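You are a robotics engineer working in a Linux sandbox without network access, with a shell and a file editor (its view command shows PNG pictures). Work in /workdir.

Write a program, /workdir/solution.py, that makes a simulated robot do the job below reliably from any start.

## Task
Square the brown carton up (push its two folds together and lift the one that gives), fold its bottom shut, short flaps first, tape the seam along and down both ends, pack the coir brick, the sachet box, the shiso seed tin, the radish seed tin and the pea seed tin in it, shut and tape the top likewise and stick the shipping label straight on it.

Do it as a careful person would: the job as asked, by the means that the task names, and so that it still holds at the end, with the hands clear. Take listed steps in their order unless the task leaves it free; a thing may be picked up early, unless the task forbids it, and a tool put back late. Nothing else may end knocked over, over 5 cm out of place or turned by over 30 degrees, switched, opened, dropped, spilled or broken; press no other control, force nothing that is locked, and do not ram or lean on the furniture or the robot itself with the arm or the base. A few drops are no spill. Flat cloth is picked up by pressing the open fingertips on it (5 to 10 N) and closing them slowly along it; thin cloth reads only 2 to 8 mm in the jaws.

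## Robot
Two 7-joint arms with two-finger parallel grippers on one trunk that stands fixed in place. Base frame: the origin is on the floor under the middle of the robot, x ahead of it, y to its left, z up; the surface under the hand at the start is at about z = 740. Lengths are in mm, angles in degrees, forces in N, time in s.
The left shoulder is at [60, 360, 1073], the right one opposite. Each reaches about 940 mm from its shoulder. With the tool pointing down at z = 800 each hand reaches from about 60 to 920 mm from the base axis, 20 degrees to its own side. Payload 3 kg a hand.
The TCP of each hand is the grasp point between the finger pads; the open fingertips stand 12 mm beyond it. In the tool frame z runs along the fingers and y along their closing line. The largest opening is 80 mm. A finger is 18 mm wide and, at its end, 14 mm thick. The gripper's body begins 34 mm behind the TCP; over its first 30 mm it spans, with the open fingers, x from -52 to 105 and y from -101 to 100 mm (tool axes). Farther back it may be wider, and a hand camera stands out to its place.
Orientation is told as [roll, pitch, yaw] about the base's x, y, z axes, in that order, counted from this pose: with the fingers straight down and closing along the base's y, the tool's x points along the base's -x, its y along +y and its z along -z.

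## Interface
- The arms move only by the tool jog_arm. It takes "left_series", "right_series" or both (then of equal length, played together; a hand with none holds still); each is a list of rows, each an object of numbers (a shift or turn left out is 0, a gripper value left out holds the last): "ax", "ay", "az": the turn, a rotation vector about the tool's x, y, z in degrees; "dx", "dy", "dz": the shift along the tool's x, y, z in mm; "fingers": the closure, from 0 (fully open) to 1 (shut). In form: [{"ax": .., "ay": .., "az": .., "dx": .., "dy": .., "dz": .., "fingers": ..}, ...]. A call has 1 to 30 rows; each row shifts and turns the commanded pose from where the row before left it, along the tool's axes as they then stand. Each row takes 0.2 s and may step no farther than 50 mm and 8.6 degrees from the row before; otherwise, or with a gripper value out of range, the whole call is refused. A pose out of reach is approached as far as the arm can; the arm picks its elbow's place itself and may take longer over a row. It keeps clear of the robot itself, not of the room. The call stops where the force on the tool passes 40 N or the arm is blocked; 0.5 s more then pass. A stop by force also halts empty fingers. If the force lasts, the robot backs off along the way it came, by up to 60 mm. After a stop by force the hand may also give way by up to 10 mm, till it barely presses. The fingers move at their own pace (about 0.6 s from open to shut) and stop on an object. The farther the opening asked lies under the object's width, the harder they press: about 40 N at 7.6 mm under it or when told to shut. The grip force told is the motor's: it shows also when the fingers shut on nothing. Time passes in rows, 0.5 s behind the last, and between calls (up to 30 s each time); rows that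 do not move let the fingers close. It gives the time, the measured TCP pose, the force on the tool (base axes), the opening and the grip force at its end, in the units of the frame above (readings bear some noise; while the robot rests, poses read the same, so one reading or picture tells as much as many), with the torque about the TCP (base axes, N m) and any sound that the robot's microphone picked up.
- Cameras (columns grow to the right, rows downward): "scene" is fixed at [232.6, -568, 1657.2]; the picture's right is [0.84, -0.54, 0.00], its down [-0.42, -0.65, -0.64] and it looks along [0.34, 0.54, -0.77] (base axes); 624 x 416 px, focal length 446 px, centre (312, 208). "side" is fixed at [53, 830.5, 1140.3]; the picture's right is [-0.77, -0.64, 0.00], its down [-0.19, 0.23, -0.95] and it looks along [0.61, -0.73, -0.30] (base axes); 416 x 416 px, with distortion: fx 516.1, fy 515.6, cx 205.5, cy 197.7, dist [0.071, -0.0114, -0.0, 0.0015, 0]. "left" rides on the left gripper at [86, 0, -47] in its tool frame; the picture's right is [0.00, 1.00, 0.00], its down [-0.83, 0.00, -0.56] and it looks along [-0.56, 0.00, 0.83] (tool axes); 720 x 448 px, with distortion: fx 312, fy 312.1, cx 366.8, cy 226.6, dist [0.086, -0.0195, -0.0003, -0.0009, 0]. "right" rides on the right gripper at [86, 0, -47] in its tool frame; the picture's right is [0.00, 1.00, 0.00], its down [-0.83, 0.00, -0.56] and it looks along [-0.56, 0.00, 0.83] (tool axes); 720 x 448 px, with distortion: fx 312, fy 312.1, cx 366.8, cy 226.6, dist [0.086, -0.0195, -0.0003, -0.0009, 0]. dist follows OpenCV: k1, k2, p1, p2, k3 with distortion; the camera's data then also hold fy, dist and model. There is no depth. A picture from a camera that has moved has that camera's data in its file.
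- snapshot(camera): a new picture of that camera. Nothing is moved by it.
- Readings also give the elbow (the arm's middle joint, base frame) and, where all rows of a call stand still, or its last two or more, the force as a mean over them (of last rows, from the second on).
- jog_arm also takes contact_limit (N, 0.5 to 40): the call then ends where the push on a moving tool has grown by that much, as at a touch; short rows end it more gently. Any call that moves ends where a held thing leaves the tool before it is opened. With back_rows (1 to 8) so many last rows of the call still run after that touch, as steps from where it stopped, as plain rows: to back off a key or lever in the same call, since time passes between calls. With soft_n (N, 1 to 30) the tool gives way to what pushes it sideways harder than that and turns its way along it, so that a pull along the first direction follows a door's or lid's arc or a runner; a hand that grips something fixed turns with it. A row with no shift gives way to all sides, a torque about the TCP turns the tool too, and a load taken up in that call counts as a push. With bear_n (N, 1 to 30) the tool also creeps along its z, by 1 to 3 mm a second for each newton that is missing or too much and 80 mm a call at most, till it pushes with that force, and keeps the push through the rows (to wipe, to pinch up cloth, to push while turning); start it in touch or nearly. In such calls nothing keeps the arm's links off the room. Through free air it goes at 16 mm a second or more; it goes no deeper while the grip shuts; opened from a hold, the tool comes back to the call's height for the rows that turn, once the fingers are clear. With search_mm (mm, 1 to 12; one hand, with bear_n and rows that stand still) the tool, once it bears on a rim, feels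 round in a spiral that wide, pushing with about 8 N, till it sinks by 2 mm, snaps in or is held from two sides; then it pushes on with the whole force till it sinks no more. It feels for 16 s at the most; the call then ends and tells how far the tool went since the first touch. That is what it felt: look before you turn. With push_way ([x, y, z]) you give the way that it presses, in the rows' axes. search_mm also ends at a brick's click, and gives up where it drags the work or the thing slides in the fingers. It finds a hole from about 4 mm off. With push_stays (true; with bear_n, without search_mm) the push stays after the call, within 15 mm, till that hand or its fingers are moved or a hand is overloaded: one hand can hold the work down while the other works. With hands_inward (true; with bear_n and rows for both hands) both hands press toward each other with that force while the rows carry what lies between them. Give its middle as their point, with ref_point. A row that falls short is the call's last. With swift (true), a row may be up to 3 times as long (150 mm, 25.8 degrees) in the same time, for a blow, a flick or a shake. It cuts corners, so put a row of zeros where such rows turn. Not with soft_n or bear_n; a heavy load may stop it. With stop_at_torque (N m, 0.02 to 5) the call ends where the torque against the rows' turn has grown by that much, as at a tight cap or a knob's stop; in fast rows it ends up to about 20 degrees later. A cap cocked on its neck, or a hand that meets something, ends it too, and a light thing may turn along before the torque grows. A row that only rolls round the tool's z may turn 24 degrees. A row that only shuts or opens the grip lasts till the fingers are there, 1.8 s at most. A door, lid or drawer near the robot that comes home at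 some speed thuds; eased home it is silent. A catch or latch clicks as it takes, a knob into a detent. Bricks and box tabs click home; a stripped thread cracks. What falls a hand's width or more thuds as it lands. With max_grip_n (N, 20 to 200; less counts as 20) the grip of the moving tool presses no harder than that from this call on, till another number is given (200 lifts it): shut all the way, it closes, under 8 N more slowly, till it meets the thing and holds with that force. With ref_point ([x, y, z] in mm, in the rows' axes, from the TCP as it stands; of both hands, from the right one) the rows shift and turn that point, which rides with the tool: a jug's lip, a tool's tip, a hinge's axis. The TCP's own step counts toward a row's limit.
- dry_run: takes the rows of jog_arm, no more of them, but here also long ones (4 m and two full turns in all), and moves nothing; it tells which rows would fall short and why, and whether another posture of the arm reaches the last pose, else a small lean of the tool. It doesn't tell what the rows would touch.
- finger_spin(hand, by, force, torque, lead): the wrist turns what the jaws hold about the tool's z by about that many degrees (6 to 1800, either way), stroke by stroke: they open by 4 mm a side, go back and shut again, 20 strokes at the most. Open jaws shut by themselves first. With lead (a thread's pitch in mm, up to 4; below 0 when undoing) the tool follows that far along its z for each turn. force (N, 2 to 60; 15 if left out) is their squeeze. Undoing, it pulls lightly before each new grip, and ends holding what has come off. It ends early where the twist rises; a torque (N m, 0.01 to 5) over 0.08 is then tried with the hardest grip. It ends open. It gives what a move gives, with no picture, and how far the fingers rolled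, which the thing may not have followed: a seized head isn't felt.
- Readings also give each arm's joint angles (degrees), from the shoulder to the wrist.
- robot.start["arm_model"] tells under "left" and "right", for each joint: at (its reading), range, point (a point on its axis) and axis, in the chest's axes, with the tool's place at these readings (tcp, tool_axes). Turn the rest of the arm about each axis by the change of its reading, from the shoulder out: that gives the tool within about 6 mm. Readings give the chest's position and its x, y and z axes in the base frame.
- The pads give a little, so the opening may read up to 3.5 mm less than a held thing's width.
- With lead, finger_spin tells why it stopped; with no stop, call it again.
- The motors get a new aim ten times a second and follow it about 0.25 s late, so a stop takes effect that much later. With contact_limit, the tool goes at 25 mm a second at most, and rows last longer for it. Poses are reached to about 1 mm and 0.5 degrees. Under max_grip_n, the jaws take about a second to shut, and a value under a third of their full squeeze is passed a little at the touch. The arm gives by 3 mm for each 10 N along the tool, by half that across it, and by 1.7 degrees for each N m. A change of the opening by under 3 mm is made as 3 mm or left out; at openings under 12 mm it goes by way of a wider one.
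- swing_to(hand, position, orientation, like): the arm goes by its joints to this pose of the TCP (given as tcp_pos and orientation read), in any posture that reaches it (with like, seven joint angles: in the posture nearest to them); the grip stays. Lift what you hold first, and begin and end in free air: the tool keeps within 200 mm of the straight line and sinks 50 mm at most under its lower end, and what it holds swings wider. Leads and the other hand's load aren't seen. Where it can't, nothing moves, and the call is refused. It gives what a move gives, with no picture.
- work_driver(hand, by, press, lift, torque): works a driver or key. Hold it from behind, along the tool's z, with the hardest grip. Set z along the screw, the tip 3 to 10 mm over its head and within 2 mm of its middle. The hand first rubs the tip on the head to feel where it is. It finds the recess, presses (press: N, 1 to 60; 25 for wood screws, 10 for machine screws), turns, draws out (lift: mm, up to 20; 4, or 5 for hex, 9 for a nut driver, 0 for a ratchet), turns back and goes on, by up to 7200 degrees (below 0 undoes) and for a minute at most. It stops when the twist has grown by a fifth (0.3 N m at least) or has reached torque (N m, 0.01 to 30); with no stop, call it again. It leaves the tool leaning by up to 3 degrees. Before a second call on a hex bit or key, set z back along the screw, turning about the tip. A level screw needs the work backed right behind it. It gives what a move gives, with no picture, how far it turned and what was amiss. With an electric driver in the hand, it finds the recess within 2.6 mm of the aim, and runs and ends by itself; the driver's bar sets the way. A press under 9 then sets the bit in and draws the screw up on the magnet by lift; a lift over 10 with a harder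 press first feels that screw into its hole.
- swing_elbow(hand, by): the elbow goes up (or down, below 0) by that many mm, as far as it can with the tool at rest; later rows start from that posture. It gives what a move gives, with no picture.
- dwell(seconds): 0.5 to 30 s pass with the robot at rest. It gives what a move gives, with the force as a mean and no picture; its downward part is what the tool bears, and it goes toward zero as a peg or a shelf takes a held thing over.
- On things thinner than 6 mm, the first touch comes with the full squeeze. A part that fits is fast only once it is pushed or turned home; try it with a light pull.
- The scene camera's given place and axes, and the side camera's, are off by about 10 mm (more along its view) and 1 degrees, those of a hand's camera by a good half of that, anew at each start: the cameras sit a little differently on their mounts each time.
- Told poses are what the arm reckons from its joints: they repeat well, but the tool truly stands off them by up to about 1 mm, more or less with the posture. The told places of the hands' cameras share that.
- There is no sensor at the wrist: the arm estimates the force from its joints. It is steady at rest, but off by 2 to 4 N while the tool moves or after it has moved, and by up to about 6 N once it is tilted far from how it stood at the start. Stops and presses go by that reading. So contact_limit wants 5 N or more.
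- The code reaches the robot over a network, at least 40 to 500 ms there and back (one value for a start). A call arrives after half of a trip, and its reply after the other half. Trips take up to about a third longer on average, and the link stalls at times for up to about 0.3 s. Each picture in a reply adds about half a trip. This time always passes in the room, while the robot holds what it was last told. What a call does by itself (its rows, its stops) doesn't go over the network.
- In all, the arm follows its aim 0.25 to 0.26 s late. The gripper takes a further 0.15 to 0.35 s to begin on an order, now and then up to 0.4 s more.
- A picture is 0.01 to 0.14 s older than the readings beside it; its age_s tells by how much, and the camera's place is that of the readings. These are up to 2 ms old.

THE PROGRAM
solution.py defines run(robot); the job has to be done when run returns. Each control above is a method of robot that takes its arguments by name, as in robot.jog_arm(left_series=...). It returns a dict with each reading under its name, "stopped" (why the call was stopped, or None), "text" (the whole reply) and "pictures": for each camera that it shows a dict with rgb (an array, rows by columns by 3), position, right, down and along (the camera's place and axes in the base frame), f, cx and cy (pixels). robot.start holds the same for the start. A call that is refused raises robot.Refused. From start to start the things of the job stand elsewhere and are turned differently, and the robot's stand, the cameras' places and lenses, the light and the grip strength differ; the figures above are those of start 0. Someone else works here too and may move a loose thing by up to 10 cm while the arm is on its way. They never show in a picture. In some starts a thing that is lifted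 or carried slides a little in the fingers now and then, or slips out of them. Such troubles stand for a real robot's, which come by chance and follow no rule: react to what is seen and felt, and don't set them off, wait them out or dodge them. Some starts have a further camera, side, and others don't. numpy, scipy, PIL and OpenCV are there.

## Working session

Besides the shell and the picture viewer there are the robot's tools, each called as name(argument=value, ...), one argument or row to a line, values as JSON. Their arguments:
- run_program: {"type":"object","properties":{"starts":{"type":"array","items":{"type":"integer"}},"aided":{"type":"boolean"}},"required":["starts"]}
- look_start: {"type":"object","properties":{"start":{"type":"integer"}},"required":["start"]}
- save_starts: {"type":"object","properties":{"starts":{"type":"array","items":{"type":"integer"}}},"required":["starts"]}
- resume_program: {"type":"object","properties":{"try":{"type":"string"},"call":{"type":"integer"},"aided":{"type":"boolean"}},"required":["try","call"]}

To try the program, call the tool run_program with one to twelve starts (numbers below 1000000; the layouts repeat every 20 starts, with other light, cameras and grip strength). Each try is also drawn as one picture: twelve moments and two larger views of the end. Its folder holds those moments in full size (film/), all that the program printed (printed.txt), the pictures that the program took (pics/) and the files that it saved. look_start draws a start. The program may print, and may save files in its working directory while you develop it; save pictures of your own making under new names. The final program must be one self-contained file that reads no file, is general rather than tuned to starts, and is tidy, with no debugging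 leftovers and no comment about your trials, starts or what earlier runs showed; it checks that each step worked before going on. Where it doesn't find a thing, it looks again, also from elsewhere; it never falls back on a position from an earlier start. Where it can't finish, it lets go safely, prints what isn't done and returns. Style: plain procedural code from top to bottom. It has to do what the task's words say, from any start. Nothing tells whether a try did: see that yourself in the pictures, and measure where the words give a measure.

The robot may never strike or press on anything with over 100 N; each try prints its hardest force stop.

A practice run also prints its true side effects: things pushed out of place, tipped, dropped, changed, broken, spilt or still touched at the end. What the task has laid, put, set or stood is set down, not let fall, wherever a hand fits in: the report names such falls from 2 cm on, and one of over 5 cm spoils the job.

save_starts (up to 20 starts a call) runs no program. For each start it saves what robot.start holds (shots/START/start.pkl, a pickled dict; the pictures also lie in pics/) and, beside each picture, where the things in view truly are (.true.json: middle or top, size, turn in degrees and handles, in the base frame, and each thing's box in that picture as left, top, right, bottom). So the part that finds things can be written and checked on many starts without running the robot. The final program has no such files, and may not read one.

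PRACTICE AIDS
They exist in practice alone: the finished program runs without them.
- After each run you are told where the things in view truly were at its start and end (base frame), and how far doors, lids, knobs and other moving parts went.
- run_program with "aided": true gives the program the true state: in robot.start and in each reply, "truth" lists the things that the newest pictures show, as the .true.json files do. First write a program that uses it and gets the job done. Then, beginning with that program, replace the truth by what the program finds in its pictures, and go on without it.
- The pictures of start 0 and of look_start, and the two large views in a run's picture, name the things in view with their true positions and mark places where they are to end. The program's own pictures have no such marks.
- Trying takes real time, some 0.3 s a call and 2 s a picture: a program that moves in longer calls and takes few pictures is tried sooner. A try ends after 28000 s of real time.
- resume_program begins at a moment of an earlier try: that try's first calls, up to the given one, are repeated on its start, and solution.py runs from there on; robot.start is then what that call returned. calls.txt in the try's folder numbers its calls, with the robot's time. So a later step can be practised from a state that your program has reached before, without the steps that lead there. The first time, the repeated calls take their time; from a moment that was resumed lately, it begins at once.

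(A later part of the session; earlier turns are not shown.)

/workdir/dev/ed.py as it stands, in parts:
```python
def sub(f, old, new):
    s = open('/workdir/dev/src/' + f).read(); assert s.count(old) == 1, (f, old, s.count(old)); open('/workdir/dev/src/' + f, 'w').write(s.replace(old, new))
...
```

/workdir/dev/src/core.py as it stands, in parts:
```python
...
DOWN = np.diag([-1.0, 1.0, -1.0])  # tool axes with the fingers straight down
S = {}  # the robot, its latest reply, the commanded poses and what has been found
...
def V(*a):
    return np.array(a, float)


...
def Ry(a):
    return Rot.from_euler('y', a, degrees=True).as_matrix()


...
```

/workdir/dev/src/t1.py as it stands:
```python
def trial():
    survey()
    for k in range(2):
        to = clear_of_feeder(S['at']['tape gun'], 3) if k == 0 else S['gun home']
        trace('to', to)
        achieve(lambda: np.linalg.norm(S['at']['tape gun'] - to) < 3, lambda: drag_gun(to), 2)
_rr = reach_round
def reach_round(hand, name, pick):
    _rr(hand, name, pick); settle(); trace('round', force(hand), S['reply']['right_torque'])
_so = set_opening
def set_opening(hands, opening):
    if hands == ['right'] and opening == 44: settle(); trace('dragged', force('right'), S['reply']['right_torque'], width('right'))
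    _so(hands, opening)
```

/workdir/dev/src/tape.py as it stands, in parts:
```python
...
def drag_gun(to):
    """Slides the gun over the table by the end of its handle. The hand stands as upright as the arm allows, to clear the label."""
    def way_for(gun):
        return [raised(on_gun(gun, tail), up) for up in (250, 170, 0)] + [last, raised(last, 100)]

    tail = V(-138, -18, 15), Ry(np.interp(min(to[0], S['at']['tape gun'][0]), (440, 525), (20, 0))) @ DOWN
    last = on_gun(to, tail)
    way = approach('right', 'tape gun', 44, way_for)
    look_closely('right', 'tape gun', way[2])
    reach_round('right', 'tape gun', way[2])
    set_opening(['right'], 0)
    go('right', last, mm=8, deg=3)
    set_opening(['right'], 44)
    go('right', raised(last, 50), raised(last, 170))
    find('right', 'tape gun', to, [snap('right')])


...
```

run_program(
  starts=[521,525,527,529,533,603],
  aided=true,
)

```text
start 521: the program ran to its end; ended at 88 s after 73 calls; force stops 0; side effects: none; picture: runs/139_start521/film.png
truly, at the start (base frame, mm): brown carton middle [456.0, 78.0, 742.0], turned -90.0 degrees; coir brick middle [595.0, 455.0, 763.0], turned -78.0 degrees; brown carton inside top [411.0, 78.0, 818.0], turned -90.0 degrees; sachet box middle [457.0, 432.0, 761.0], turned -85.0 degrees; shiso seed tin middle [451.0, 336.0, 766.0], turned -89.0 degrees; radish seed tin middle [542.0, 351.0, 766.0], turned -79.0 degrees; pea seed tin middle [633.0, 366.0, 766.0], turned -69.0 degrees; shipping label middle [512.0, -456.0, 815.0], turned -99.0 degrees; brown carton back top flap middle [546.0, -71.0, 751.0], turned to 0.0 degrees (shut 90.0, open 0.0); picking board middle [534.0, 398.0, 743.0], turned -81.0 degrees; brown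 carton right top flap middle [542.0, -106.0, 744.0], turned to -0.0 degrees (shut 90.0, open 0.0); brown carton front top flap middle [544.0, 79.0, 742.0], turned to 0.0 degrees (shut 90.0, open 0.0); brown carton back wall middle [457.0, -72.0, 751.0], turned to 178.0 degrees (shut 90.0, open 0.0); brown carton left top flap middle [540.0, 114.0, 748.0], turned to 0.0 degrees (shut 90.0, open 0.0); brown carton right wall middle [457.0, -107.0, 744.0], turned to 2.0 degrees (shut 90.0, open 0.0); red tape gun middle [544.0, -280.0, 769.0], turned 10.0 degrees
truly, at the end (base frame, mm): brown carton middle [456.0, 78.0, 742.0], turned -90.0 degrees; coir brick middle [595.0, 455.0, 763.0], turned -78.0 degrees; brown carton inside top [411.0, 78.0, 818.0], turned -90.0 degrees; sachet box middle [457.0, 432.0, 761.0], turned -85.0 degrees; shiso seed tin middle [451.0, 336.0, 766.0], turned -89.0 degrees; radish seed tin middle [542.0, 351.0, 766.0], turned -79.0 degrees; pea seed tin middle [633.0, 366.0, 766.0], turned -69.0 degrees; shipping label middle [512.0, -456.0, 815.0], turned -99.0 degrees; red tape gun middle [544.0, -280.0, 769.0], turned 10.0 degrees; label feeder middle [545.0, -461.0, 777.0], turned -99.0 degrees; brown carton right bottom flap middle [372.0, -107.0, 744.0], turned to -0.0 degrees (shut 90.0, open 0.0); brown carton right wall middle [457.0, -107.0, 744.0], turned to 2.0 degrees (shut 90.0, open 0.0); brown carton back bottom flap middle [368.0, -72.0, 751.0], turned to 0.0 degrees (shut 90.0, open 0.0); brown carton back wall middle [457.0, -72.0, 751.0], turned to 178.0 degrees (shut 90.0, open 0.0); brown carton right top flap middle [542.0, -106.0, 744.0], turned to -0.0 degrees (shut 90.0, open 0.0); brown carton back top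 flap middle [546.0, -71.0, 751.0], turned to 0.0 degrees (shut 90.0, open 0.0)
truly, parts that move: brown carton back top flap turns from 90 (shut) to 0 (open) degrees: 0 at the start, 0 to 0 on the way, 0 at the end; brown carton right top flap turns from 90 (shut) to 0 (open) degrees: -0 at the start, -0 to -0 on the way, -0 at the end; brown carton front top flap turns from 90 (shut) to 0 (open) degrees: 0 at the start, 0 to 0 on the way, 0 at the end; brown carton back wall turns from 90 (shut) to 0 (open) degrees: 178 at the start, 178 to 178 on the way, 178 at the end; brown carton left top flap turns from 90 (shut) to 0 (open) degrees: 0 at the start, 0 to 0 on the way, 0 at the end; brown carton right wall turns from 90 (shut) to 0 (open) degrees: 2 at the start, 2 to 2 on the way, 2 at the end; brown carton left wall turns from 90 (shut) to 0 (open) degrees: 2 at the start, 2 to 2 on the way, 2 at the end; brown carton left bottom flap turns from 90 (shut) to 0 (open) degrees: 0 at the start, 0 to 0 on the way, 0 at the end

start 525: the program ran to its end; ended at 117 s after 77 calls; force stops 0; side effects: none; picture: runs/139_start525/film.png
truly, at the start (base frame, mm): brown carton middle [425.0, 116.0, 742.0], turned -59.0 degrees; coir brick middle [422.0, 396.0, 763.0], turned 77.0 degrees; brown carton inside top [387.0, 93.0, 818.0], turned -59.0 degrees; sachet box middle [557.0, 358.0, 761.0], turned 70.0 degrees; shiso seed tin middle [604.0, 443.0, 766.0], turned 66.0 degrees; radish seed tin middle [515.0, 468.0, 766.0], turned 76.0 degrees; pea seed tin middle [427.0, 492.0, 766.0], turned 86.0 degrees; shipping label middle [483.0, -409.0, 815.0], turned -91.0 degrees; picking board middle [502.0, 421.0, 743.0], turned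 74.0 degrees; brown carton back top flap middle [579.0, 34.0, 751.0], turned to 0.0 degrees (shut 90.0, open 0.0); post cap middle [649.0, -35.0, 1436.0], turned -90.0 degrees; post cap middle [709.0, -35.0, 1436.0], turned -90.0 degrees; tapered collar middle [654.0, -88.0, 1438.0], turned -90.0 degrees; carton leaflet middle [862.0, -174.0, 873.0], turned -90.0 degrees; brown carton back wall middle [503.0, -12.0, 751.0], turned to 178.0 degrees (shut 90.0, open 0.0); lamp bar middle [649.0, 120.0, 1443.0], turned -90.0 degrees
truly, at the end (base frame, mm): brown carton middle [425.0, 116.0, 742.0], turned -59.0 degrees; coir brick middle [422.0, 396.0, 763.0], turned 77.0 degrees; brown carton inside top [387.0, 93.0, 818.0], turned -59.0 degrees; sachet box middle [557.0, 358.0, 761.0], turned 70.0 degrees; shiso seed tin middle [604.0, 443.0, 766.0], turned 66.0 degrees; radish seed tin middle [515.0, 468.0, 766.0], turned 76.0 degrees; pea seed tin middle [427.0, 492.0, 766.0], turned 86.0 degrees; shipping label middle [483.0, -409.0, 815.0], turned -91.0 degrees; red tape gun middle [498.0, -237.0, 769.0], turned 11.0 degrees; label feeder middle [516.0, -409.0, 777.0], turned -91.0 degrees; brown carton right bottom flap middle [449.0, -86.0, 744.0], turned to -0.0 degrees (shut 90.0, open 0.0); brown carton back bottom flap middle [427.0, -58.0, 751.0], turned to 0.0 degrees (shut 90.0, open 0.0); brown carton left top flap middle [480.0, 190.0, 748.0], turned to 0.0 degrees (shut 90.0, open 0.0); brown carton front top flap middle [501.0, 162.0, 742.0], turned to 0.0 degrees (shut 90.0, open 0.0); brown carton left wall middle [407.0, 146.0, 748.0], turned to 2.0 degrees (shut 90.0, open 0.0); brown carton back wall middle [503.0, -12.0, 751.0], turned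 to 178.0 degrees (shut 90.0, open 0.0)
truly, parts that move: brown carton back top flap turns from 90 (shut) to 0 (open) degrees: 0 at the start, 0 to 0 on the way, 0 at the end; brown carton back wall turns from 90 (shut) to 0 (open) degrees: 178 at the start, 178 to 178 on the way, 178 at the end; brown carton right bottom flap turns from 90 (shut) to 0 (open) degrees: -0 at the start, -0 to -0 on the way, -0 at the end; brown carton left top flap turns from 90 (shut) to 0 (open) degrees: 0 at the start, 0 to 0 on the way, 0 at the end; brown carton front top flap turns from 90 (shut) to 0 (open) degrees: 0 at the start, 0 to 0 on the way, 0 at the end; brown carton left wall turns from 90 (shut) to 0 (open) degrees: 2 at the start, 2 to 2 on the way, 2 at the end; brown carton left bottom flap turns from 90 (shut) to 0 (open) degrees: 0 at the start, 0 to 0 on the way, 0 at the end; brown carton front bottom flap turns from 90 (shut) to 0 (open) degrees: 0 at the start, 0 to 0 on the way, 0 at the end

start 527: the program ran to its end; ended at 112 s after 74 calls; force stops 0; side effects: none; picture: runs/139_start527/film.png
truly, at the start (base frame, mm): brown carton middle [410.0, 105.0, 742.0], turned -90.0 degrees; coir brick middle [385.0, 419.0, 763.0], turned 76.0 degrees; brown carton inside top [365.0, 105.0, 818.0], turned -90.0 degrees; sachet box middle [519.0, 379.0, 761.0], turned 69.0 degrees; shiso seed tin middle [567.0, 463.0, 766.0], turned 65.0 degrees; radish seed tin middle [479.0, 489.0, 766.0], turned 75.0 degrees; pea seed tin middle [391.0, 515.0, 766.0], turned 85.0 degrees; shipping label middle [472.0, -400.0, 815.0], turned -90.0 degrees; picking board middle [465.0, 443.0, 743.0], turned 73.0 degrees; brown carton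 back top flap middle [499.0, -45.0, 751.0], turned to 0.0 degrees (shut 90.0, open 0.0); carton leaflet middle [735.0, -190.0, 873.0], turned -90.0 degrees; brown carton front top flap middle [499.0, 105.0, 742.0], turned to 0.0 degrees (shut 90.0, open 0.0); brown carton left top flap middle [495.0, 140.0, 748.0], turned to 0.0 degrees (shut 90.0, open 0.0); brown carton back wall middle [410.0, -45.0, 751.0], turned to 178.0 degrees (shut 90.0, open 0.0); brown carton right wall middle [410.0, -80.0, 744.0], turned to 2.0 degrees (shut 90.0, open 0.0); brown carton left wall middle [410.0, 140.0, 748.0], turned to 2.0 degrees (shut 90.0, open 0.0)
truly, at the end (base frame, mm): brown carton middle [410.0, 105.0, 742.0], turned -90.0 degrees; coir brick middle [385.0, 419.0, 763.0], turned 76.0 degrees; brown carton inside top [365.0, 105.0, 818.0], turned -90.0 degrees; sachet box middle [519.0, 379.0, 761.0], turned 69.0 degrees; shiso seed tin middle [567.0, 463.0, 766.0], turned 65.0 degrees; radish seed tin middle [479.0, 489.0, 766.0], turned 75.0 degrees; pea seed tin middle [391.0, 515.0, 766.0], turned 85.0 degrees; shipping label middle [472.0, -400.0, 815.0], turned -90.0 degrees; red tape gun middle [456.0, -251.0, 769.0], turned 10.0 degrees; label feeder middle [505.0, -400.0, 777.0], turned -90.0 degrees; brown carton right bottom flap middle [325.0, -80.0, 744.0], turned to -0.0 degrees (shut 90.0, open 0.0); brown carton right wall middle [410.0, -80.0, 744.0], turned to 2.0 degrees (shut 90.0, open 0.0); brown carton back bottom flap middle [321.0, -45.0, 751.0], turned to 0.0 degrees (shut 90.0, open 0.0); brown carton back wall middle [410.0, -45.0, 751.0], turned to 178.0 degrees (shut 90.0, open 0.0); brown carton left top flap middle [495.0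, 140.0, 748.0], turned to 0.0 degrees (shut 90.0, open 0.0); brown carton left wall middle [410.0, 140.0, 748.0], turned to 2.0 degrees (shut 90.0, open 0.0)
truly, parts that move: brown carton back top flap turns from 90 (shut) to 0 (open) degrees: 0 at the start, 0 to 0 on the way, 0 at the end; brown carton front top flap turns from 90 (shut) to 0 (open) degrees: 0 at the start, 0 to 0 on the way, 0 at the end; brown carton left top flap turns from 90 (shut) to 0 (open) degrees: 0 at the start, 0 to 0 on the way, 0 at the end; brown carton back wall turns from 90 (shut) to 0 (open) degrees: 178 at the start, 178 to 178 on the way, 178 at the end; brown carton right wall turns from 90 (shut) to 0 (open) degrees: 2 at the start, 2 to 2 on the way, 2 at the end; brown carton left wall turns from 90 (shut) to 0 (open) degrees: 2 at the start, 2 to 2 on the way, 2 at the end; brown carton right bottom flap turns from 90 (shut) to 0 (open) degrees: -0 at the start, -0 to -0 on the way, -0 at the end; brown carton left bottom flap turns from 90 (shut) to 0 (open) degrees: 0 at the start, 0 to 0 on the way, 0 at the end

start 529: the program ran to its end; ended at 106 s after 87 calls; force stops 0; side effects: none; picture: runs/139_start529/film.png
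truly, at the start (base frame, mm): brown carton middle [460.0, -45.0, 742.0], turned -90.0 degrees; coir brick middle [443.0, 349.0, 763.0], turned 25.0 degrees; brown carton inside top [415.0, -45.0, 818.0], turned -90.0 degrees; sachet box middle [496.0, 220.0, 761.0], turned 18.0 degrees; shiso seed tin middle [591.0, 235.0, 766.0], turned 14.0 degrees; radish seed tin middle [556.0, 320.0, 766.0], turned 24.0 degrees; pea seed tin middle [522.0, 405.0, 766.0], turned 34.0 degrees; shipping label middle [522.0, -550.0, 815.0], turned -90.0 degrees; brown carton back top flap middle [549.0, -195.0, 751.0], turned to 0.0 degrees (shut 90.0, open 0.0); carton leaflet middle [785.0, -340.0, 873.0], turned -90.0 degrees; brown carton back wall middle [460.0, -195.0, 751.0], turned to 178.0 degrees (shut 90.0, open 0.0); brown carton right wall middle [460.0, -230.0, 744.0], turned to 2.0 degrees (shut 90.0, open 0.0); red tape gun middle [505.0, -400.0, 769.0], turned 10.0 degrees; brown carton front top flap middle [549.0, -45.0, 742.0], turned to 0.0 degrees (shut 90.0, open 0.0); brown carton left top flap middle [545.0, -10.0, 748.0], turned to 0.0 degrees (shut 90.0, open 0.0); picking board middle [512.0, 302.0, 743.0], turned 22.0 degrees
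truly, at the end (base frame, mm): brown carton middle [460.0, -45.0, 742.0], turned -90.0 degrees; coir brick middle [443.0, 349.0, 763.0], turned 25.0 degrees; brown carton inside top [415.0, -45.0, 818.0], turned -90.0 degrees; sachet box middle [496.0, 220.0, 761.0], turned 18.0 degrees; shiso seed tin middle [591.0, 235.0, 766.0], turned 14.0 degrees; radish seed tin middle [556.0, 320.0, 766.0], turned 24.0 degrees; pea seed tin middle [522.0, 405.0, 766.0], turned 34.0 degrees; shipping label middle [522.0, -550.0, 815.0], turned -90.0 degrees; red tape gun middle [505.0, -401.0, 769.0], turned 10.0 degrees; label feeder middle [555.0, -550.0, 777.0], turned -90.0 degrees; brown carton right bottom flap middle [375.0, -230.0, 744.0], turned to -0.0 degrees (shut 90.0, open 0.0); brown carton right wall middle [460.0, -230.0, 744.0], turned to 2.0 degrees (shut 90.0, open 0.0); brown carton back bottom flap middle [371.0, -195.0, 751.0], turned to 0.0 degrees (shut 90.0, open 0.0); brown carton back wall middle [460.0, -195.0, 751.0], turned to 178.0 degrees (shut 90.0, open 0.0); picking board middle [512.0, 302.0, 743.0], turned 22.0 degrees; brown carton right top flap middle [545.0, -230.0, 744.0], turned to -0.0 degrees (shut 90.0, open 0.0)
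truly, parts that move: brown carton back top flap turns from 90 (shut) to 0 (open) degrees: 0 at the start, 0 to 0 on the way, 0 at the end; brown carton back wall turns from 90 (shut) to 0 (open) degrees: 178 at the start, 178 to 178 on the way, 178 at the end; brown carton right wall turns from 90 (shut) to 0 (open) degrees: 2 at the start, 2 to 2 on the way, 2 at the end; brown carton front top flap turns from 90 (shut) to 0 (open) degrees: 0 at the start, 0 to 0 on the way, 0 at the end; brown carton left top flap turns from 90 (shut) to 0 (open) degrees: 0 at the start, 0 to 0 on the way, 0 at the end; brown carton right bottom flap turns from 90 (shut) to 0 (open) degrees: -0 at the start, -0 to -0 on the way, -0 at the end; brown carton back bottom flap turns from 90 (shut) to 0 (open) degrees: 0 at the start, 0 to 0 on the way, 0 at the end; brown carton right top flap turns from 90 (shut) to 0 (open) degrees: -0 at the start, -0 to -0 on the way, -0 at the end

start 533: the program ran to its end; ended at 159 s after 110 calls; force stops 0; side effects: none; picture: runs/139_start533/film.png
truly, at the start (base frame, mm): brown carton middle [401.0, 47.0, 742.0], turned -98.0 degrees; coir brick middle [395.0, 397.0, 763.0], turned 34.0 degrees; brown carton inside top [357.0, 53.0, 818.0], turned -98.0 degrees; sachet box middle [468.0, 277.0, 761.0], turned 27.0 degrees; shiso seed tin middle [560.0, 307.0, 766.0], turned 23.0 degrees; radish seed tin middle [512.0, 385.0, 766.0], turned 33.0 degrees; pea seed tin middle [464.0, 464.0, 766.0], turned 43.0 degrees; shipping label middle [487.0, -461.0, 815.0], turned -95.0 degrees; picking board middle [471.0, 361.0, 743.0], turned 31.0 degrees; rack work board middle [729.0, 70.0, 1436.0], turned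 -90.0 degrees; carton leaflet middle [783.0, -227.0, 873.0], turned -96.0 degrees; white t-shirt middle [776.0, 180.0, 782.0], its own corners (two of the hem, then the upper outer ends) [[653.0, 178.0, 744.0], [791.0, 200.0, 741.0], [684.0, 54.0, 742.0], [703.0, 242.0, 741.0]], the middle of its top edge [905.0, 150.0, 744.0], 13% lying open; brown carton left top flap middle [491.0, 70.0, 748.0], turned to 0.0 degrees (shut 90.0, open 0.0); brown carton front top flap middle [489.0, 34.0, 742.0], turned to 0.0 degrees (shut 90.0, open 0.0); lamp bar middle [599.0, 70.0, 1443.0], turned -90.0 degrees; brown carton back top flap middle [468.0, -114.0, 751.0], turned to 0.0 degrees (shut 90.0, open 0.0)
truly, at the end (base frame, mm): brown carton middle [401.0, 47.0, 742.0], turned -98.0 degrees; coir brick middle [395.0, 397.0, 763.0], turned 34.0 degrees; brown carton inside top [357.0, 53.0, 818.0], turned -98.0 degrees; sachet box middle [468.0, 277.0, 761.0], turned 27.0 degrees; shiso seed tin middle [560.0, 307.0, 766.0], turned 23.0 degrees; radish seed tin middle [512.0, 385.0, 766.0], turned 33.0 degrees; pea seed tin middle [464.0, 464.0, 766.0], turned 43.0 degrees; shipping label middle [487.0, -461.0, 815.0], turned -95.0 degrees; red tape gun middle [459.0, -300.0, 769.0], turned 9.0 degrees; label feeder middle [520.0, -463.0, 777.0], turned -95.0 degrees; brown carton right wall middle [375.0, -136.0, 744.0], turned to 2.0 degrees (shut 90.0, open 0.0); brown carton right bottom flap middle [291.0, -124.0, 744.0], turned to -0.0 degrees (shut 90.0, open 0.0); brown carton right top flap middle [459.0, -148.0, 744.0], turned to -0.0 degrees (shut 90.0, open 0.0); brown carton back wall middle [380.0, -101.0, 751.0], turned to 178.0 degrees (shut 90.0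, open 0.0); brown carton back bottom flap middle [292.0, -89.0, 751.0], turned to 0.0 degrees (shut 90.0, open 0.0); brown carton back top flap middle [468.0, -114.0, 751.0], turned to 0.0 degrees (shut 90.0, open 0.0)
truly, parts that move: brown carton left top flap turns from 90 (shut) to 0 (open) degrees: 0 at the start, 0 to 0 on the way, 0 at the end; brown carton front top flap turns from 90 (shut) to 0 (open) degrees: 0 at the start, 0 to 0 on the way, 0 at the end; brown carton back top flap turns from 90 (shut) to 0 (open) degrees: 0 at the start, 0 to 0 on the way, 0 at the end; brown carton left wall turns from 90 (shut) to 0 (open) degrees: 2 at the start, 2 to 2 on the way, 2 at the end; brown carton back bottom flap turns from 90 (shut) to 0 (open) degrees: 0 at the start, 0 to 0 on the way, 0 at the end; brown carton left bottom flap turns from 90 (shut) to 0 (open) degrees: 0 at the start, 0 to 0 on the way, 0 at the end; brown carton back wall turns from 90 (shut) to 0 (open) degrees: 178 at the start, 178 to 178 on the way, 178 at the end; brown carton right top flap turns from 90 (shut) to 0 (open) degrees: -0 at the start, -0 to -0 on the way, -0 at the end

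start 603: the program ran to its end; ended at 94 s after 70 calls; force stops 0; side effects: none; picture: runs/139_start603/film.png
truly, at the start (base frame, mm): brown carton middle [587.0, 50.0, 742.0], turned -88.0 degrees; coir brick middle [619.0, 257.0, 763.0], turned -178.0 degrees; brown carton inside top [542.0, 48.0, 818.0], turned -88.0 degrees; sachet box middle [622.0, 397.0, 761.0], turned 175.0 degrees; shiso seed tin middle [528.0, 421.0, 766.0], turned 171.0 degrees; radish seed tin middle [526.0, 329.0, 766.0], turned -179.0 degrees; pea seed tin middle [525.0, 237.0, 766.0], turned -169.0 degrees; shipping label middle [662.0, -518.0, 815.0], turned -82.0 degrees; picking board middle [574.0, 328.0, 743.0], turned 179.0 degrees; brown carton back bottom flap middle [504.0, -103.0, 751.0], turned to 0.0 degrees (shut 90.0, open 0.0); brown carton right bottom flap middle [510.0, -138.0, 744.0], turned to -0.0 degrees (shut 90.0, open 0.0); brown carton back wall middle [593.0, -100.0, 751.0], turned to 178.0 degrees (shut 90.0, open 0.0); brown carton back top flap middle [682.0, -96.0, 751.0], turned to 0.0 degrees (shut 90.0, open 0.0); brown carton front bottom flap middle [498.0, 47.0, 742.0], turned to 0.0 degrees (shut 90.0, open 0.0); brown carton left bottom flap middle [501.0, 82.0, 748.0], turned to 0.0 degrees (shut 90.0, open 0.0); brown carton left wall middle [585.0, 85.0, 748.0], turned to 2.0 degrees (shut 90.0, open 0.0)
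truly, at the end (base frame, mm): brown carton middle [587.0, 50.0, 742.0], turned -88.0 degrees; coir brick middle [619.0, 257.0, 763.0], turned -178.0 degrees; brown carton inside top [542.0, 48.0, 818.0], turned -88.0 degrees; sachet box middle [622.0, 397.0, 761.0], turned 175.0 degrees; shiso seed tin middle [528.0, 421.0, 766.0], turned 171.0 degrees; radish seed tin middle [526.0, 329.0, 766.0], turned -179.0 degrees; pea seed tin middle [525.0, 237.0, 766.0], turned -169.0 degrees; shipping label middle [662.0, -518.0, 815.0], turned -82.0 degrees; red tape gun middle [651.0, -330.0, 769.0], turned 13.0 degrees; label feeder middle [694.0, -513.0, 777.0], turned -82.0 degrees; brown carton right bottom flap middle [510.0, -138.0, 744.0], turned to -0.0 degrees (shut 90.0, open 0.0); brown carton right wall middle [594.0, -135.0, 744.0], turned to 2.0 degrees (shut 90.0, open 0.0); brown carton back bottom flap middle [504.0, -103.0, 751.0], turned to 0.0 degrees (shut 90.0, open 0.0); brown carton back wall middle [593.0, -100.0, 751.0], turned to 178.0 degrees (shut 90.0, open 0.0); picking board middle [574.0, 328.0, 743.0], turned 179.0 degrees; brown carton left bottom flap middle [501.0, 82.0, 748.0], turned to 0.0 degrees (shut 90.0, open 0.0)
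truly, parts that move: brown carton back bottom flap turns from 90 (shut) to 0 (open) degrees: 0 at the start, 0 to 0 on the way, 0 at the end; brown carton right bottom flap turns from 90 (shut) to 0 (open) degrees: -0 at the start, -0 to -0 on the way, -0 at the end; brown carton back wall turns from 90 (shut) to 0 (open) degrees: 178 at the start, 178 to 178 on the way, 178 at the end; brown carton back top flap turns from 90 (shut) to 0 (open) degrees: 0 at the start, 0 to 0 on the way, 0 at the end; brown carton front bottom flap turns from 90 (shut) to 0 (open) degrees: 0 at the start, 0 to 0 on the way, 0 at the end; brown carton left bottom flap turns from 90 (shut) to 0 (open) degrees: 0 at the start, 0 to 0 on the way, 0 at the end; brown carton left wall turns from 90 (shut) to 0 (open) degrees: 2 at the start, 2 to 2 on the way, 2 at the end; brown carton left top flap turns from 90 (shut) to 0 (open) degrees: 0 at the start, 0 to 0 on the way, 0 at the end
```

```bash
cd /workdir; for d in runs/139_*; do echo $d; sed -n '/ to /,$p' $d/log.txt | cut -c1-200; done
```

```text
runs/139_start521
#38 to [ 530.  -260.     0.3]
#38 drag_gun t=39
 #45 found tape gun q 1.03 [ 544.7 -280.3   10.3] err [ 0.7 -0.3  0.3]
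 #48 close look red q 0.91 [1.6 0.7 0.1]
 #50 round [1.  0.9 0.2] [-0.26, 0.17, 0.01]
 #53 dragged [0.3 0.8 1.4] [-0.1, 0.12, 0.04] 22.0
 #56 found tape gun q 1.02 [ 529.9 -260.9    0.2] err [0.9 0.1 0.2]
#56 to [ 545.  -280.    10.3]
#56 drag_gun t=69
 #62 found tape gun q 1.03 [ 530.  -261.     0.2] err [1.  0.  0.2]
 #65 close look red q 0.95 [1.4 0.3 0.1]
 #67 round [0.5 1.4 0.8] [-0.35, 0.2, 0.11]
 #70 dragged [1.  2.4 0.9] [-0.41, 0.34, -0.1] 22.0
 #73 found tape gun q 1.02 [ 544.6 -279.8   10.4] err [0.6 0.2 0.4]
#73 END t=88 cpu 12
runs/139_start525
#41 to [ 483.1 -216.2    0.9]
#41 drag_gun t=58
 #48 found tape gun q 1.01 [ 498.  -236.1   10.9] err [ 0.  -0.1 -0.1]
 #51 close look red q 0.84 [0.7 0.6 0.2]
 #53 round [-0.6 -0.6 -0.1] [0.04, -0.11, 0.23]
 #56 dragged [-1.7 -3.6  0.4] [0.41, -0.38, -0.18] 22.0
 #59 found tape gun q 1.02 [ 483.2 -217.1    0.9] err [ 0.2 -0.1 -0.1]
#59 to [ 498.1 -236.2   10.9]
#59 drag_gun t=92
 #66 found tape gun q 1.01 [ 483.  -217.1    0.9] err [ 0.  -0.1 -0.1]
 #69 close look red q 0.86 [0.8 0.6 0.2]
 #71 round [-2.3 -0.6  1.3] [0.17, -0.34, -0.03]
 #74 dragged [-0.3 -2.1  2.5] [0.32, -0.17, -0.02] 22.0
 #77 found tape gun q 1.00 [ 497.7 -236.5   11.2] err [-0.3  0.5  0.2]
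#77 END t=116 cpu 14
runs/139_start527
#38 to [ 442.5 -234.2    1.8]
#38 drag_gun t=52
 #46 found tape gun q 1.01 [ 454.1 -250.5    9.8] err [-0.9 -0.5 -0.2]
 #49 close look red q 0.59 [ 0.7  0.1 -0.1]
 #51 round [-1.3 -0.5  1.3] [0.01, -0.07, -0.03]
 #54 dragged [ 1.2 -3.6 -1.5] [0.23, 0.19, -0.32] 21.9
 #57 found tape gun q 1.03 [ 443.4 -236.6    1.7] err [-0.6 -0.6 -0.3]
#57 to [ 454.5 -250.2    9.8]
#57 drag_gun t=88
 #63 found tape gun q 1.00 [ 443.  -236.7    1.7] err [-1.  -0.7 -0.3]
 #66 close look red q 0.57 [ 0.9 -0.2 -0.1]
 #68 round [-0.4 -0.9  1.1] [-0.1, 0.05, 0.05]
 #71 dragged [-1.3  1.  -0.7] [-0.2, 0.0, 0.16] 21.9
 #74 found tape gun q 1.02 [ 454.5 -252.    10. ] err [-1.5 -1.   0. ]
#74 END t=111 cpu 13
runs/139_start529
#52 to [ 493.  -384.3    1.8]
#52 drag_gun t=54
 #58 found tape gun q 1.02 [ 505.  -400.6    9.8] err [-0.  -0.6 -0.2]
 #61 close look red q 0.94 [ 1.4  0.5 -0. ]
 #63 round [ 0.6 -1.3 -0.4] [0.28, -0.13, -0.13]
 #66 dragged [-0.8 -1.7  0.3] [0.29, -0.18, -0.18] 21.9
 #69 found tape gun q 1.01 [ 492.4 -384.9    1.4] err [-0.6 -0.9 -0.6]
#69 to [ 505.  -400.3    9.8]
#69 drag_gun t=85
 #76 found tape gun q 1.02 [ 493.3 -384.9    1.4] err [ 0.3 -0.9 -0.6]
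 #79 close look red q 0.94 [1.2 0.3 0. ]
 #81 round [-0.5 -1.3 -0.2] [0.22, -0.21, 0.08]
 #84 dragged [-1.   1.9 -2. ] [0.09, 0.3, -0.02] 21.9
 #87 found tape gun q 1.00 [ 505.  -401.2    9.9] err [ 0.  -0.2 -0.1]
#87 END t=106 cpu 14
runs/139_start533
#44 to [ 451.  -292.1    5.1]
#44 drag_gun t=58
 #53 found tape gun q 1.01 [ 456.2 -302.1    9.1] err [ 1.2 -2.1 -0.9]
 #56 close look red q 0.63 [ 1.3 -0.1 -0.2]
 #58 round [0.7 2.2 2.3] [-0.24, 0.02, 0.25]
 #61 dragged [1.5 0.2 1.5] [-0.05, 0.03, 0.0] 21.8
 #63 ["right hand out of reach, approached as far as the arm can: row 1 (row 1: the arm would meet the robot's body; short by 20.0 mm and 0.0 degrees)"]
 #63 TROUBLE a hand fell short of its aim [('drag_gun', 1271), ('go', 188), ('move', 178)] L [ 500.  230. 1075.] [ 1.2  1.1 -0.7] R [ 314.1 -322.8  789.4] [0.7 1.5 0.3]
#64 let_go t=94
#66 drag_gun t=98
 #73 found tape gun q 1.00 [ 450.9 -293.8    4.4] err [ 0.9 -1.8 -0.6]
 #82 found tape gun q 0.99 [ 448.7 -293.6    4.4] err [-1.3 -1.6 -0.6]
 #85 close look red q 0.63 [2.2 0.7 0.1]
 #87 round [-0.2  1.4  2.9] [-0.2, -0.08, 0.23]
 #90 dragged [-0.6  2.8  1.4] [-0.41, -0.13, 0.22] 21.8
 #93 found tape gun q 0.98 [ 450.9 -293.2    4.6] err [-2.1 -1.2 -0.4]
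#93 to [ 457.  -300.1    9.1]
#93 drag_gun t=136
 #99 found tape gun q 0.96 [ 451.2 -293.2    4.5] err [-1.8 -1.2 -0.5]
 #102 close look red q 0.62 [2.5 0.3 0. ]
 #104 round [1.6 1.1 1.8] [-0.09, 0.07, 0.25]
 #107 dragged [-1.1  2.9  0.8] [-0.22, -0.03, 0.2] 21.8
 #110 found tape gun q 0.95 [ 457.4 -301.4    8.5] err [-1.6 -1.4 -0.5]
#110 END t=159 cpu 17
runs/139_start603
#36 to [ 644.9 -322.     9.3]
#36 drag_gun t=44
 #42 found tape gun q 1.03 [ 651.  -330.2   13.3] err [0.  0.8 0.3]
 #45 close look red q 0.94 [1.6 0.8 0. ]
 #47 round [1.5 0.7 1.8] [-0.06, 0.04, -0.08]
 #50 dragged [ 1.8 -2.  -0.1] [0.24, -0.15, -0.11] 21.8
 #53 found tape gun q 1.02 [ 644.9 -322.5    9.1] err [-0.1  1.5  0.1]
#53 to [ 650.9 -330.    13.3]
#53 drag_gun t=74
 #59 found tape gun q 1.02 [ 644.7 -322.5    9.1] err [-0.3  1.5  0.1]
 #62 close look red q 0.94 [2.  1.  0.1]
 #64 round [0.4 0.7 0.8] [0.04, -0.01, 0.04]
 #67 dragged [1.2 0.  0.7] [0.01, 0.27, -0.12] 21.8
 #70 found tape gun q 1.02 [ 651.2 -329.4   13.4] err [0.2 0.6 0.4]
#70 END t=94 cpu 11
```

```bash
cd /workdir/dev; python3 - <<'EOF'
from ed import *
sub('tape.py', '''    tail = V(-138, -18, 15), Ry(np.interp(min(to[0], S['at']['tape gun'][0]), (440, 525), (20, 0))) @ DOWN
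''', '''    nearness = np.interp(min(to[0], S['at']['tape gun'][0]), (450, 525), (1, 0))
    tail = V(14 * nearness - 138, -18, 15), Ry(20 * nearness) @ DOWN
''')
EOF
cp src/t1.py t_drag.py; ./mk.sh; cat rep.sh; cat src/pack.py
```

```text
ok
#!/bin/bash
# rep.sh NNN : digest of a batch
cd /workdir/runs; for d in $1_*; do echo == $d; cat $d/printed.txt | cut -c1-200; grep -E "TROUBLE|CRASH|END|refused|tight|heard|stopped|labelled T|MOVED|calibrated|out of reach" $d/log.txt | grep -vE "MOVED (coir|sachet|shiso|radish|pea|spare tape|shipping)|changed by as much" | cut -c1-260 | head -${2:-14}; done; date


# ---------------------------------------------------------------- packing

# Each good's width and height; its middle's place in the carton as it is let go; how far it leans then, so that the gripper
# passes over the end wall; how far the gripper is pitched, so that its camera passes over the long wall; how deep it is held.
GOODS = {
    'coir brick': (52, 34, V(22.5, 26, 775), 18, 22, 12),
    'sachet box': (48, 30, V(-26, 33.5, 780.5), 10.5, 16, 8),
    'shiso seed tin': (54, 40, V(-19, -49, 778), 14, 22, 12),
    'radish seed tin': (54, 40, V(0, 43, 801), 0, 15, 17),
    'pea seed tin': (54, 40, V(0, -15, 804), 0, 15, 17),
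}
# The fingers, the gripper's body, its camera and the wrist, in the tool's axes: middle x, half x, half y and front z.
HAND = [(0, 9, 54, 12), (0, 22, 102, -34), (66, 46, 22, -45), (0, 52, 52, -105)]


def waiting(name):
    """The goods other than this one that are still to be packed."""
    return [other for other in GOODS if other != name and other not in S['packed']]


def patch(view, colour, grid):
    """The area of a grid with 2 mm meshes that shows a colour."""
    return 4 * (sample(likeness(view, colour) * view['seen'], project(view, grid)) > 0.5).sum()


def shows_in_carton(name, view):
    """Whether a picture shows a good inside the carton. Shaded card looks like coir, so the brick is told by its paper band."""
    grid = plan_grid(V(0, 0, 785), 100, 2)[:, 15:-15] @ Rz(S['heading']).T + S['centre']
    return patch(view, 'white' if name == 'coir brick' else LOOKS[name]['colour'], grid) > 400


def on_its_side(name):
    """The look of a good that has tipped over about its y axis."""
    size, height = GOODS[name][:2]
    parts = [TIN_BAND] if 'tin' in name else [part - V(0, 0, height / 2) for part in LOOKS[name]['parts']]
    return rigid(LOOKS[name]['colour'], 0.7, 90, *[part @ Ry(90).T + V(0, 0, size / 2) for part in parts], height=ground)


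def toward_lid(name, figures, views):
    """The figures of a lying tin's middle, headed toward its lid, from those of its coloured band."""
    lid = disc(0, 0, 25.3, 24.2) @ Ry(90).T + V(0, 0, ground(*figures[:2]) + 27)
    heading = max(figures[2] + V(0, 180), key=lambda to: coverage(laid([lid], *figures[:2], to), views, LOOKS[name]['colour']))
    return V(figures[0] + 5.3 * cosd(heading), figures[1] + 5.3 * sind(heading), heading)


def look_for_stray(name):
    """Looks for a good round where it was lost, then under the carton's flaps, then on the board. Gives how it lies."""
    looks = {'upright': LOOKS[name], 'on its side': on_its_side(name)}
    if 'tin' in name:
        looks['upturned'] = rigid(LOOKS[name]['colour'], 0.33, 0, TIN_BAND + V(0, 0, 25.3), height=ground)
    searches = (S['at'][name], VIEWPOINTS), (S['centre'] + V(0, 90, 0), LOW_VIEWPOINTS), (S['at']['picking board'], VIEWPOINTS)
    for guess, viewpoints in searches:
        views = [past(carton_top(), view) for view in look_round({'left': guess}, viewpoints)['left']]
        areas = [patch(view, LOOKS[name]['colour'], plan_grid(V(*guess[:2], 770), 250, 2)) for view in views]
        views = [view for view, area in zip(views, areas) if area >= 0.25 * max(areas)]
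        fits = {stance: locate(look, guess, views, 250) for stance, look in looks.items()}
        stance = max(fits, key=lambda stance: fits[stance][0] * looks[stance]['clear'])
        quality, figures = fits[stance]
        if quality > FITS:
            S['at'][name] = toward_lid(name, figures, views) if stance == 'on its side' and 'tin' in name else figures
            S['upturned'] = {name: looks[stance]} if stance == 'upturned' else {}
            return stance
    raise Trouble('the %s has fallen out of sight' % name)


def obstacles(name):
    """Points on the carton, on its flaps and on the goods that wait on the board, but for this one."""
    parts = LOOKS['upright']['shape'](*carton_guess('upright'))
    parts += [part for other in waiting(name) for part in LOOKS[other]['shape'](*S['at'][other])]
    return np.concatenate([np.linspace(part[:, None], part[None], 13).reshape(-1, 3) for part in parts])


def clearance(pose, points):
    """The mm that a hand keeps from some points, as it comes to a pose along its fingers."""
    x, y, z = ((points - pose[0]) @ pose[1]).T
    return min(np.max([abs(x - middle) - half_x, abs(y) - half_y, z - front], 0).min() for middle, half_x, half_y, front in HAND)


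def free_place(name):
    """The figures of the nearest place on the board at which a good has room round it."""
    def merit(at):
        return min(np.linalg.norm(points - at, axis=1).min(), 75) - 0.2 * np.linalg.norm(at - S['at'][name][:2])

    board, points = S['at']['picking board'], obstacles(name)[:, :2]
    return V(*max(laid([block(range(-60, 61, 10), range(-90, 91, 10), (0,))], *board)[0][:, :2], key=merit), board[2])


def clearest_grip(name, at, leans, wanted):
    """The grip within reach on a good at this place that keeps best off the obstacles. Gives its pose, heading and lean."""
    def merit(grip):
        pose, heading, lean = grip
        return min(clearance(pose, points), 20) - 0.1 * abs(lean) - 0.04 * abs(nearest(heading - wanted, 0, 360))

    points, headings = obstacles(name), range(-180, 180, 15) if 'tin' in name else at[2] + V(-90, 90)
    middle = V(*at[:2], ground(*at[:2]) + 27)
    grips = [((middle, Rz(heading) @ Ry(lean) @ DOWN), heading, lean) for heading in headings for lean in leans]
    for grip in sorted(grips, key=merit, reverse=True):
        if postures('left', [shifted(grip[0], V(30, 0, 160)), grip[0]], [S['right']] * 2)[1].min(1).max() > 3:
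            return grip
    raise Trouble('the %s lies out of reach' % name)


def fetch(name):
    """Takes a good from the table, coming in under the carton's flaps if need be, and sets it down on the board."""
    pick, heading, lean = clearest_grip(name, S['at'][name], (-26, -13, 0, 13, 26), -60)
    to = free_place(name)
    put = clearest_grip(name, to, [lean], heading)[0]
    near = shifted(pick, -50 * pick[1][:, 2])
    clear = shifted(near, 80 * unit(pick[0] * V(1, 1, 0) - S['centre']))
    way = [near, clear, raised(clear, 110), raised(put, 150)]
    ready('left', way[-2::-1] + [pick] + way + [put])
    go('left', clear, opening=80, mm=20)
    go('left', near, mm=8)
    grasp('left', name, pick)
    follow('left', way)
    S['way back']['left'] = [put, way[-1]]
    put_back('left')
    S['at'][name] = to


def slide_free(name):
    """Slides a good, under the fingertips, away from whatever leaves the hand no room to take it."""
    at, to, points = S['at'][name], free_place(name), obstacles(name)
    presses = [(V(*at[:2], BOARD_TOP + GOODS[name][1] + 9), Rz(heading) @ DOWN) for heading in range(-90, 46, 15)]
    first = max(presses, key=lambda pose: clearance(pose, points[points[:, 2] > 800]))
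    last = shifted(first, V(*(to - at)[:2], 0))
    ready('left', [raised(first, 150), first, last, raised(last, 150)])
    go('left', raised(first, 25), opening=0, mm=20)
    go('left', first, last, raised(last, 15), mm=4)
    go('left', raised(last, 150))
    S['at'][name] = V(*to[:2], at[2])


def stand_up(name):
    """Tips a good that lies on its side over its far edge, with fingertips that rise along the arc of its near end."""
    (size, height), figures, points = GOODS[name][:2], S['at'][name], obstacles(name)
    edge = within(lying_at(figures, ground(*figures[:2])), flat(V(-height / 2, 0, 0), 0))
    arc = [Ry(-angle) @ V(height, 0, size - 12 + angle / 15) for angle in range(-10, 61, 10)]
    tips = [arc[0] + V(6, 0, 150), arc[0] + V(6, 0, 0), *arc, arc[-1] + V(0, 0, 130)]
    turn = nearest(0, -figures[2] - 30, 180)
    ways = [[within(edge, (tip + V(9, 0, 12), Rz(turn + by) @ DOWN)) for tip in tips] for by in (0, 180)]
    way = max(ways, key=lambda way: min(clearance(way[1], points), clearance(way[-2], points), 2))
    ready('left', way)
    go('left', raised(way[1], 40), opening=0, mm=20)
    go('left', *way[1:-1], mm=5)
    go('left', way[-1], mm=20)


def recover(name):
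    """Looks for a good after a failed try, and unless it is in the carton gets it to stand on the board."""
    find_carton()
    ready('left', [looking_at('left', S['centre'], VIEWPOINTS[1])])
    if shows_in_carton(name, snap('left')):
        return S['packed'].add(name)
    for _ in range(5):
        stance = look_for_stray(name)
        if off_board(S['at'][name]) > -10:
            fetch(name)
            find_carton()
        elif stance == 'on its side':
            stand_up(name)
        else:
            return
    raise Trouble('the %s cannot be stood on the board' % name)


def pack(name):
    """Takes a good with the left hand and sets it down in its place in the carton."""
    size, height, slot, lean, pitch, bite = GOODS[name]
    box = flat(find_carton()[0], S['heading'] - S['skew'] + 180)
    facing = -90 if slot[1] > 0 or not lean else 90
    grip = place(Ry(pitch) @ DOWN, V(0, 0, 12), V(0, 0, height / 2 - bite))
    drop = within(box, within((slot, Ry(-np.sign(slot[0]) * lean) @ Rz(facing)), grip))
    over = shifted(drop, box[1] @ V(0, -8 * np.sign(slot[1]) * bool(lean), 150))
    yaw, points = nearest(heading_of(box) + facing, 0, 360), obstacles(name)

    def way_for(good):
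        headings, wanted = (range(-80, 81, 5), yaw) if 'tin' in name else (nearest(good[2] + V(-90, 90), yaw / 2, 360), yaw / 2)
        picks = {heading: within(flat(V(*good[:2], ground(*good[:2]) + height / 2), heading), grip) for heading in headings}
        pick = picks[max(picks, key=lambda heading: min(clearance(picks[heading], points), 12) - 0.05 * abs(heading - wanted))]
        return [raised(pick, 170), raised(pick, 110), pick, raised(pick, 150), over, drop]

    pick, *to_carton = approach('left', name, size + 18, way_for)[2:5]
    if clearance(pick, points) < 0 and abs(free_place(name) - S['at'][name])[:2].max() > 10:
        return slide_free(name)
    make_sure_of_carton()
    take('left', name, pick, size)
    follow('left', to_carton)
    go('left', raised(over, -100), mm=20)
    go('left', raised(drop, 38), drop, mm=4, contact_limit=7)
    settle()
    if S['left'][0][2] > drop[0][2] + 15 or abs(width('left') - size) > 5:
        raise Trouble('the %s did not reach its place' % name)
    release('left', size + 5)
    settle()
    go('left', shifted(drop, box[1] @ V(-np.sign(slot[0]) * 30 * sind(lean), 0, 30)), mm=8)
    go('left', over)
    if name in S['upturned'] or shows_in_carton(name, snap('left')):
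        S['packed'].add(name)


def pack_goods():
    def get_in(name):
        if name in S['astray']:
            recover(name)
        if name not in S['packed']:
            S['astray'].add(name)
            pack(name)

    for name in GOODS:
        achieve(lambda: name in S['packed'], lambda: get_in(name), 6)
```

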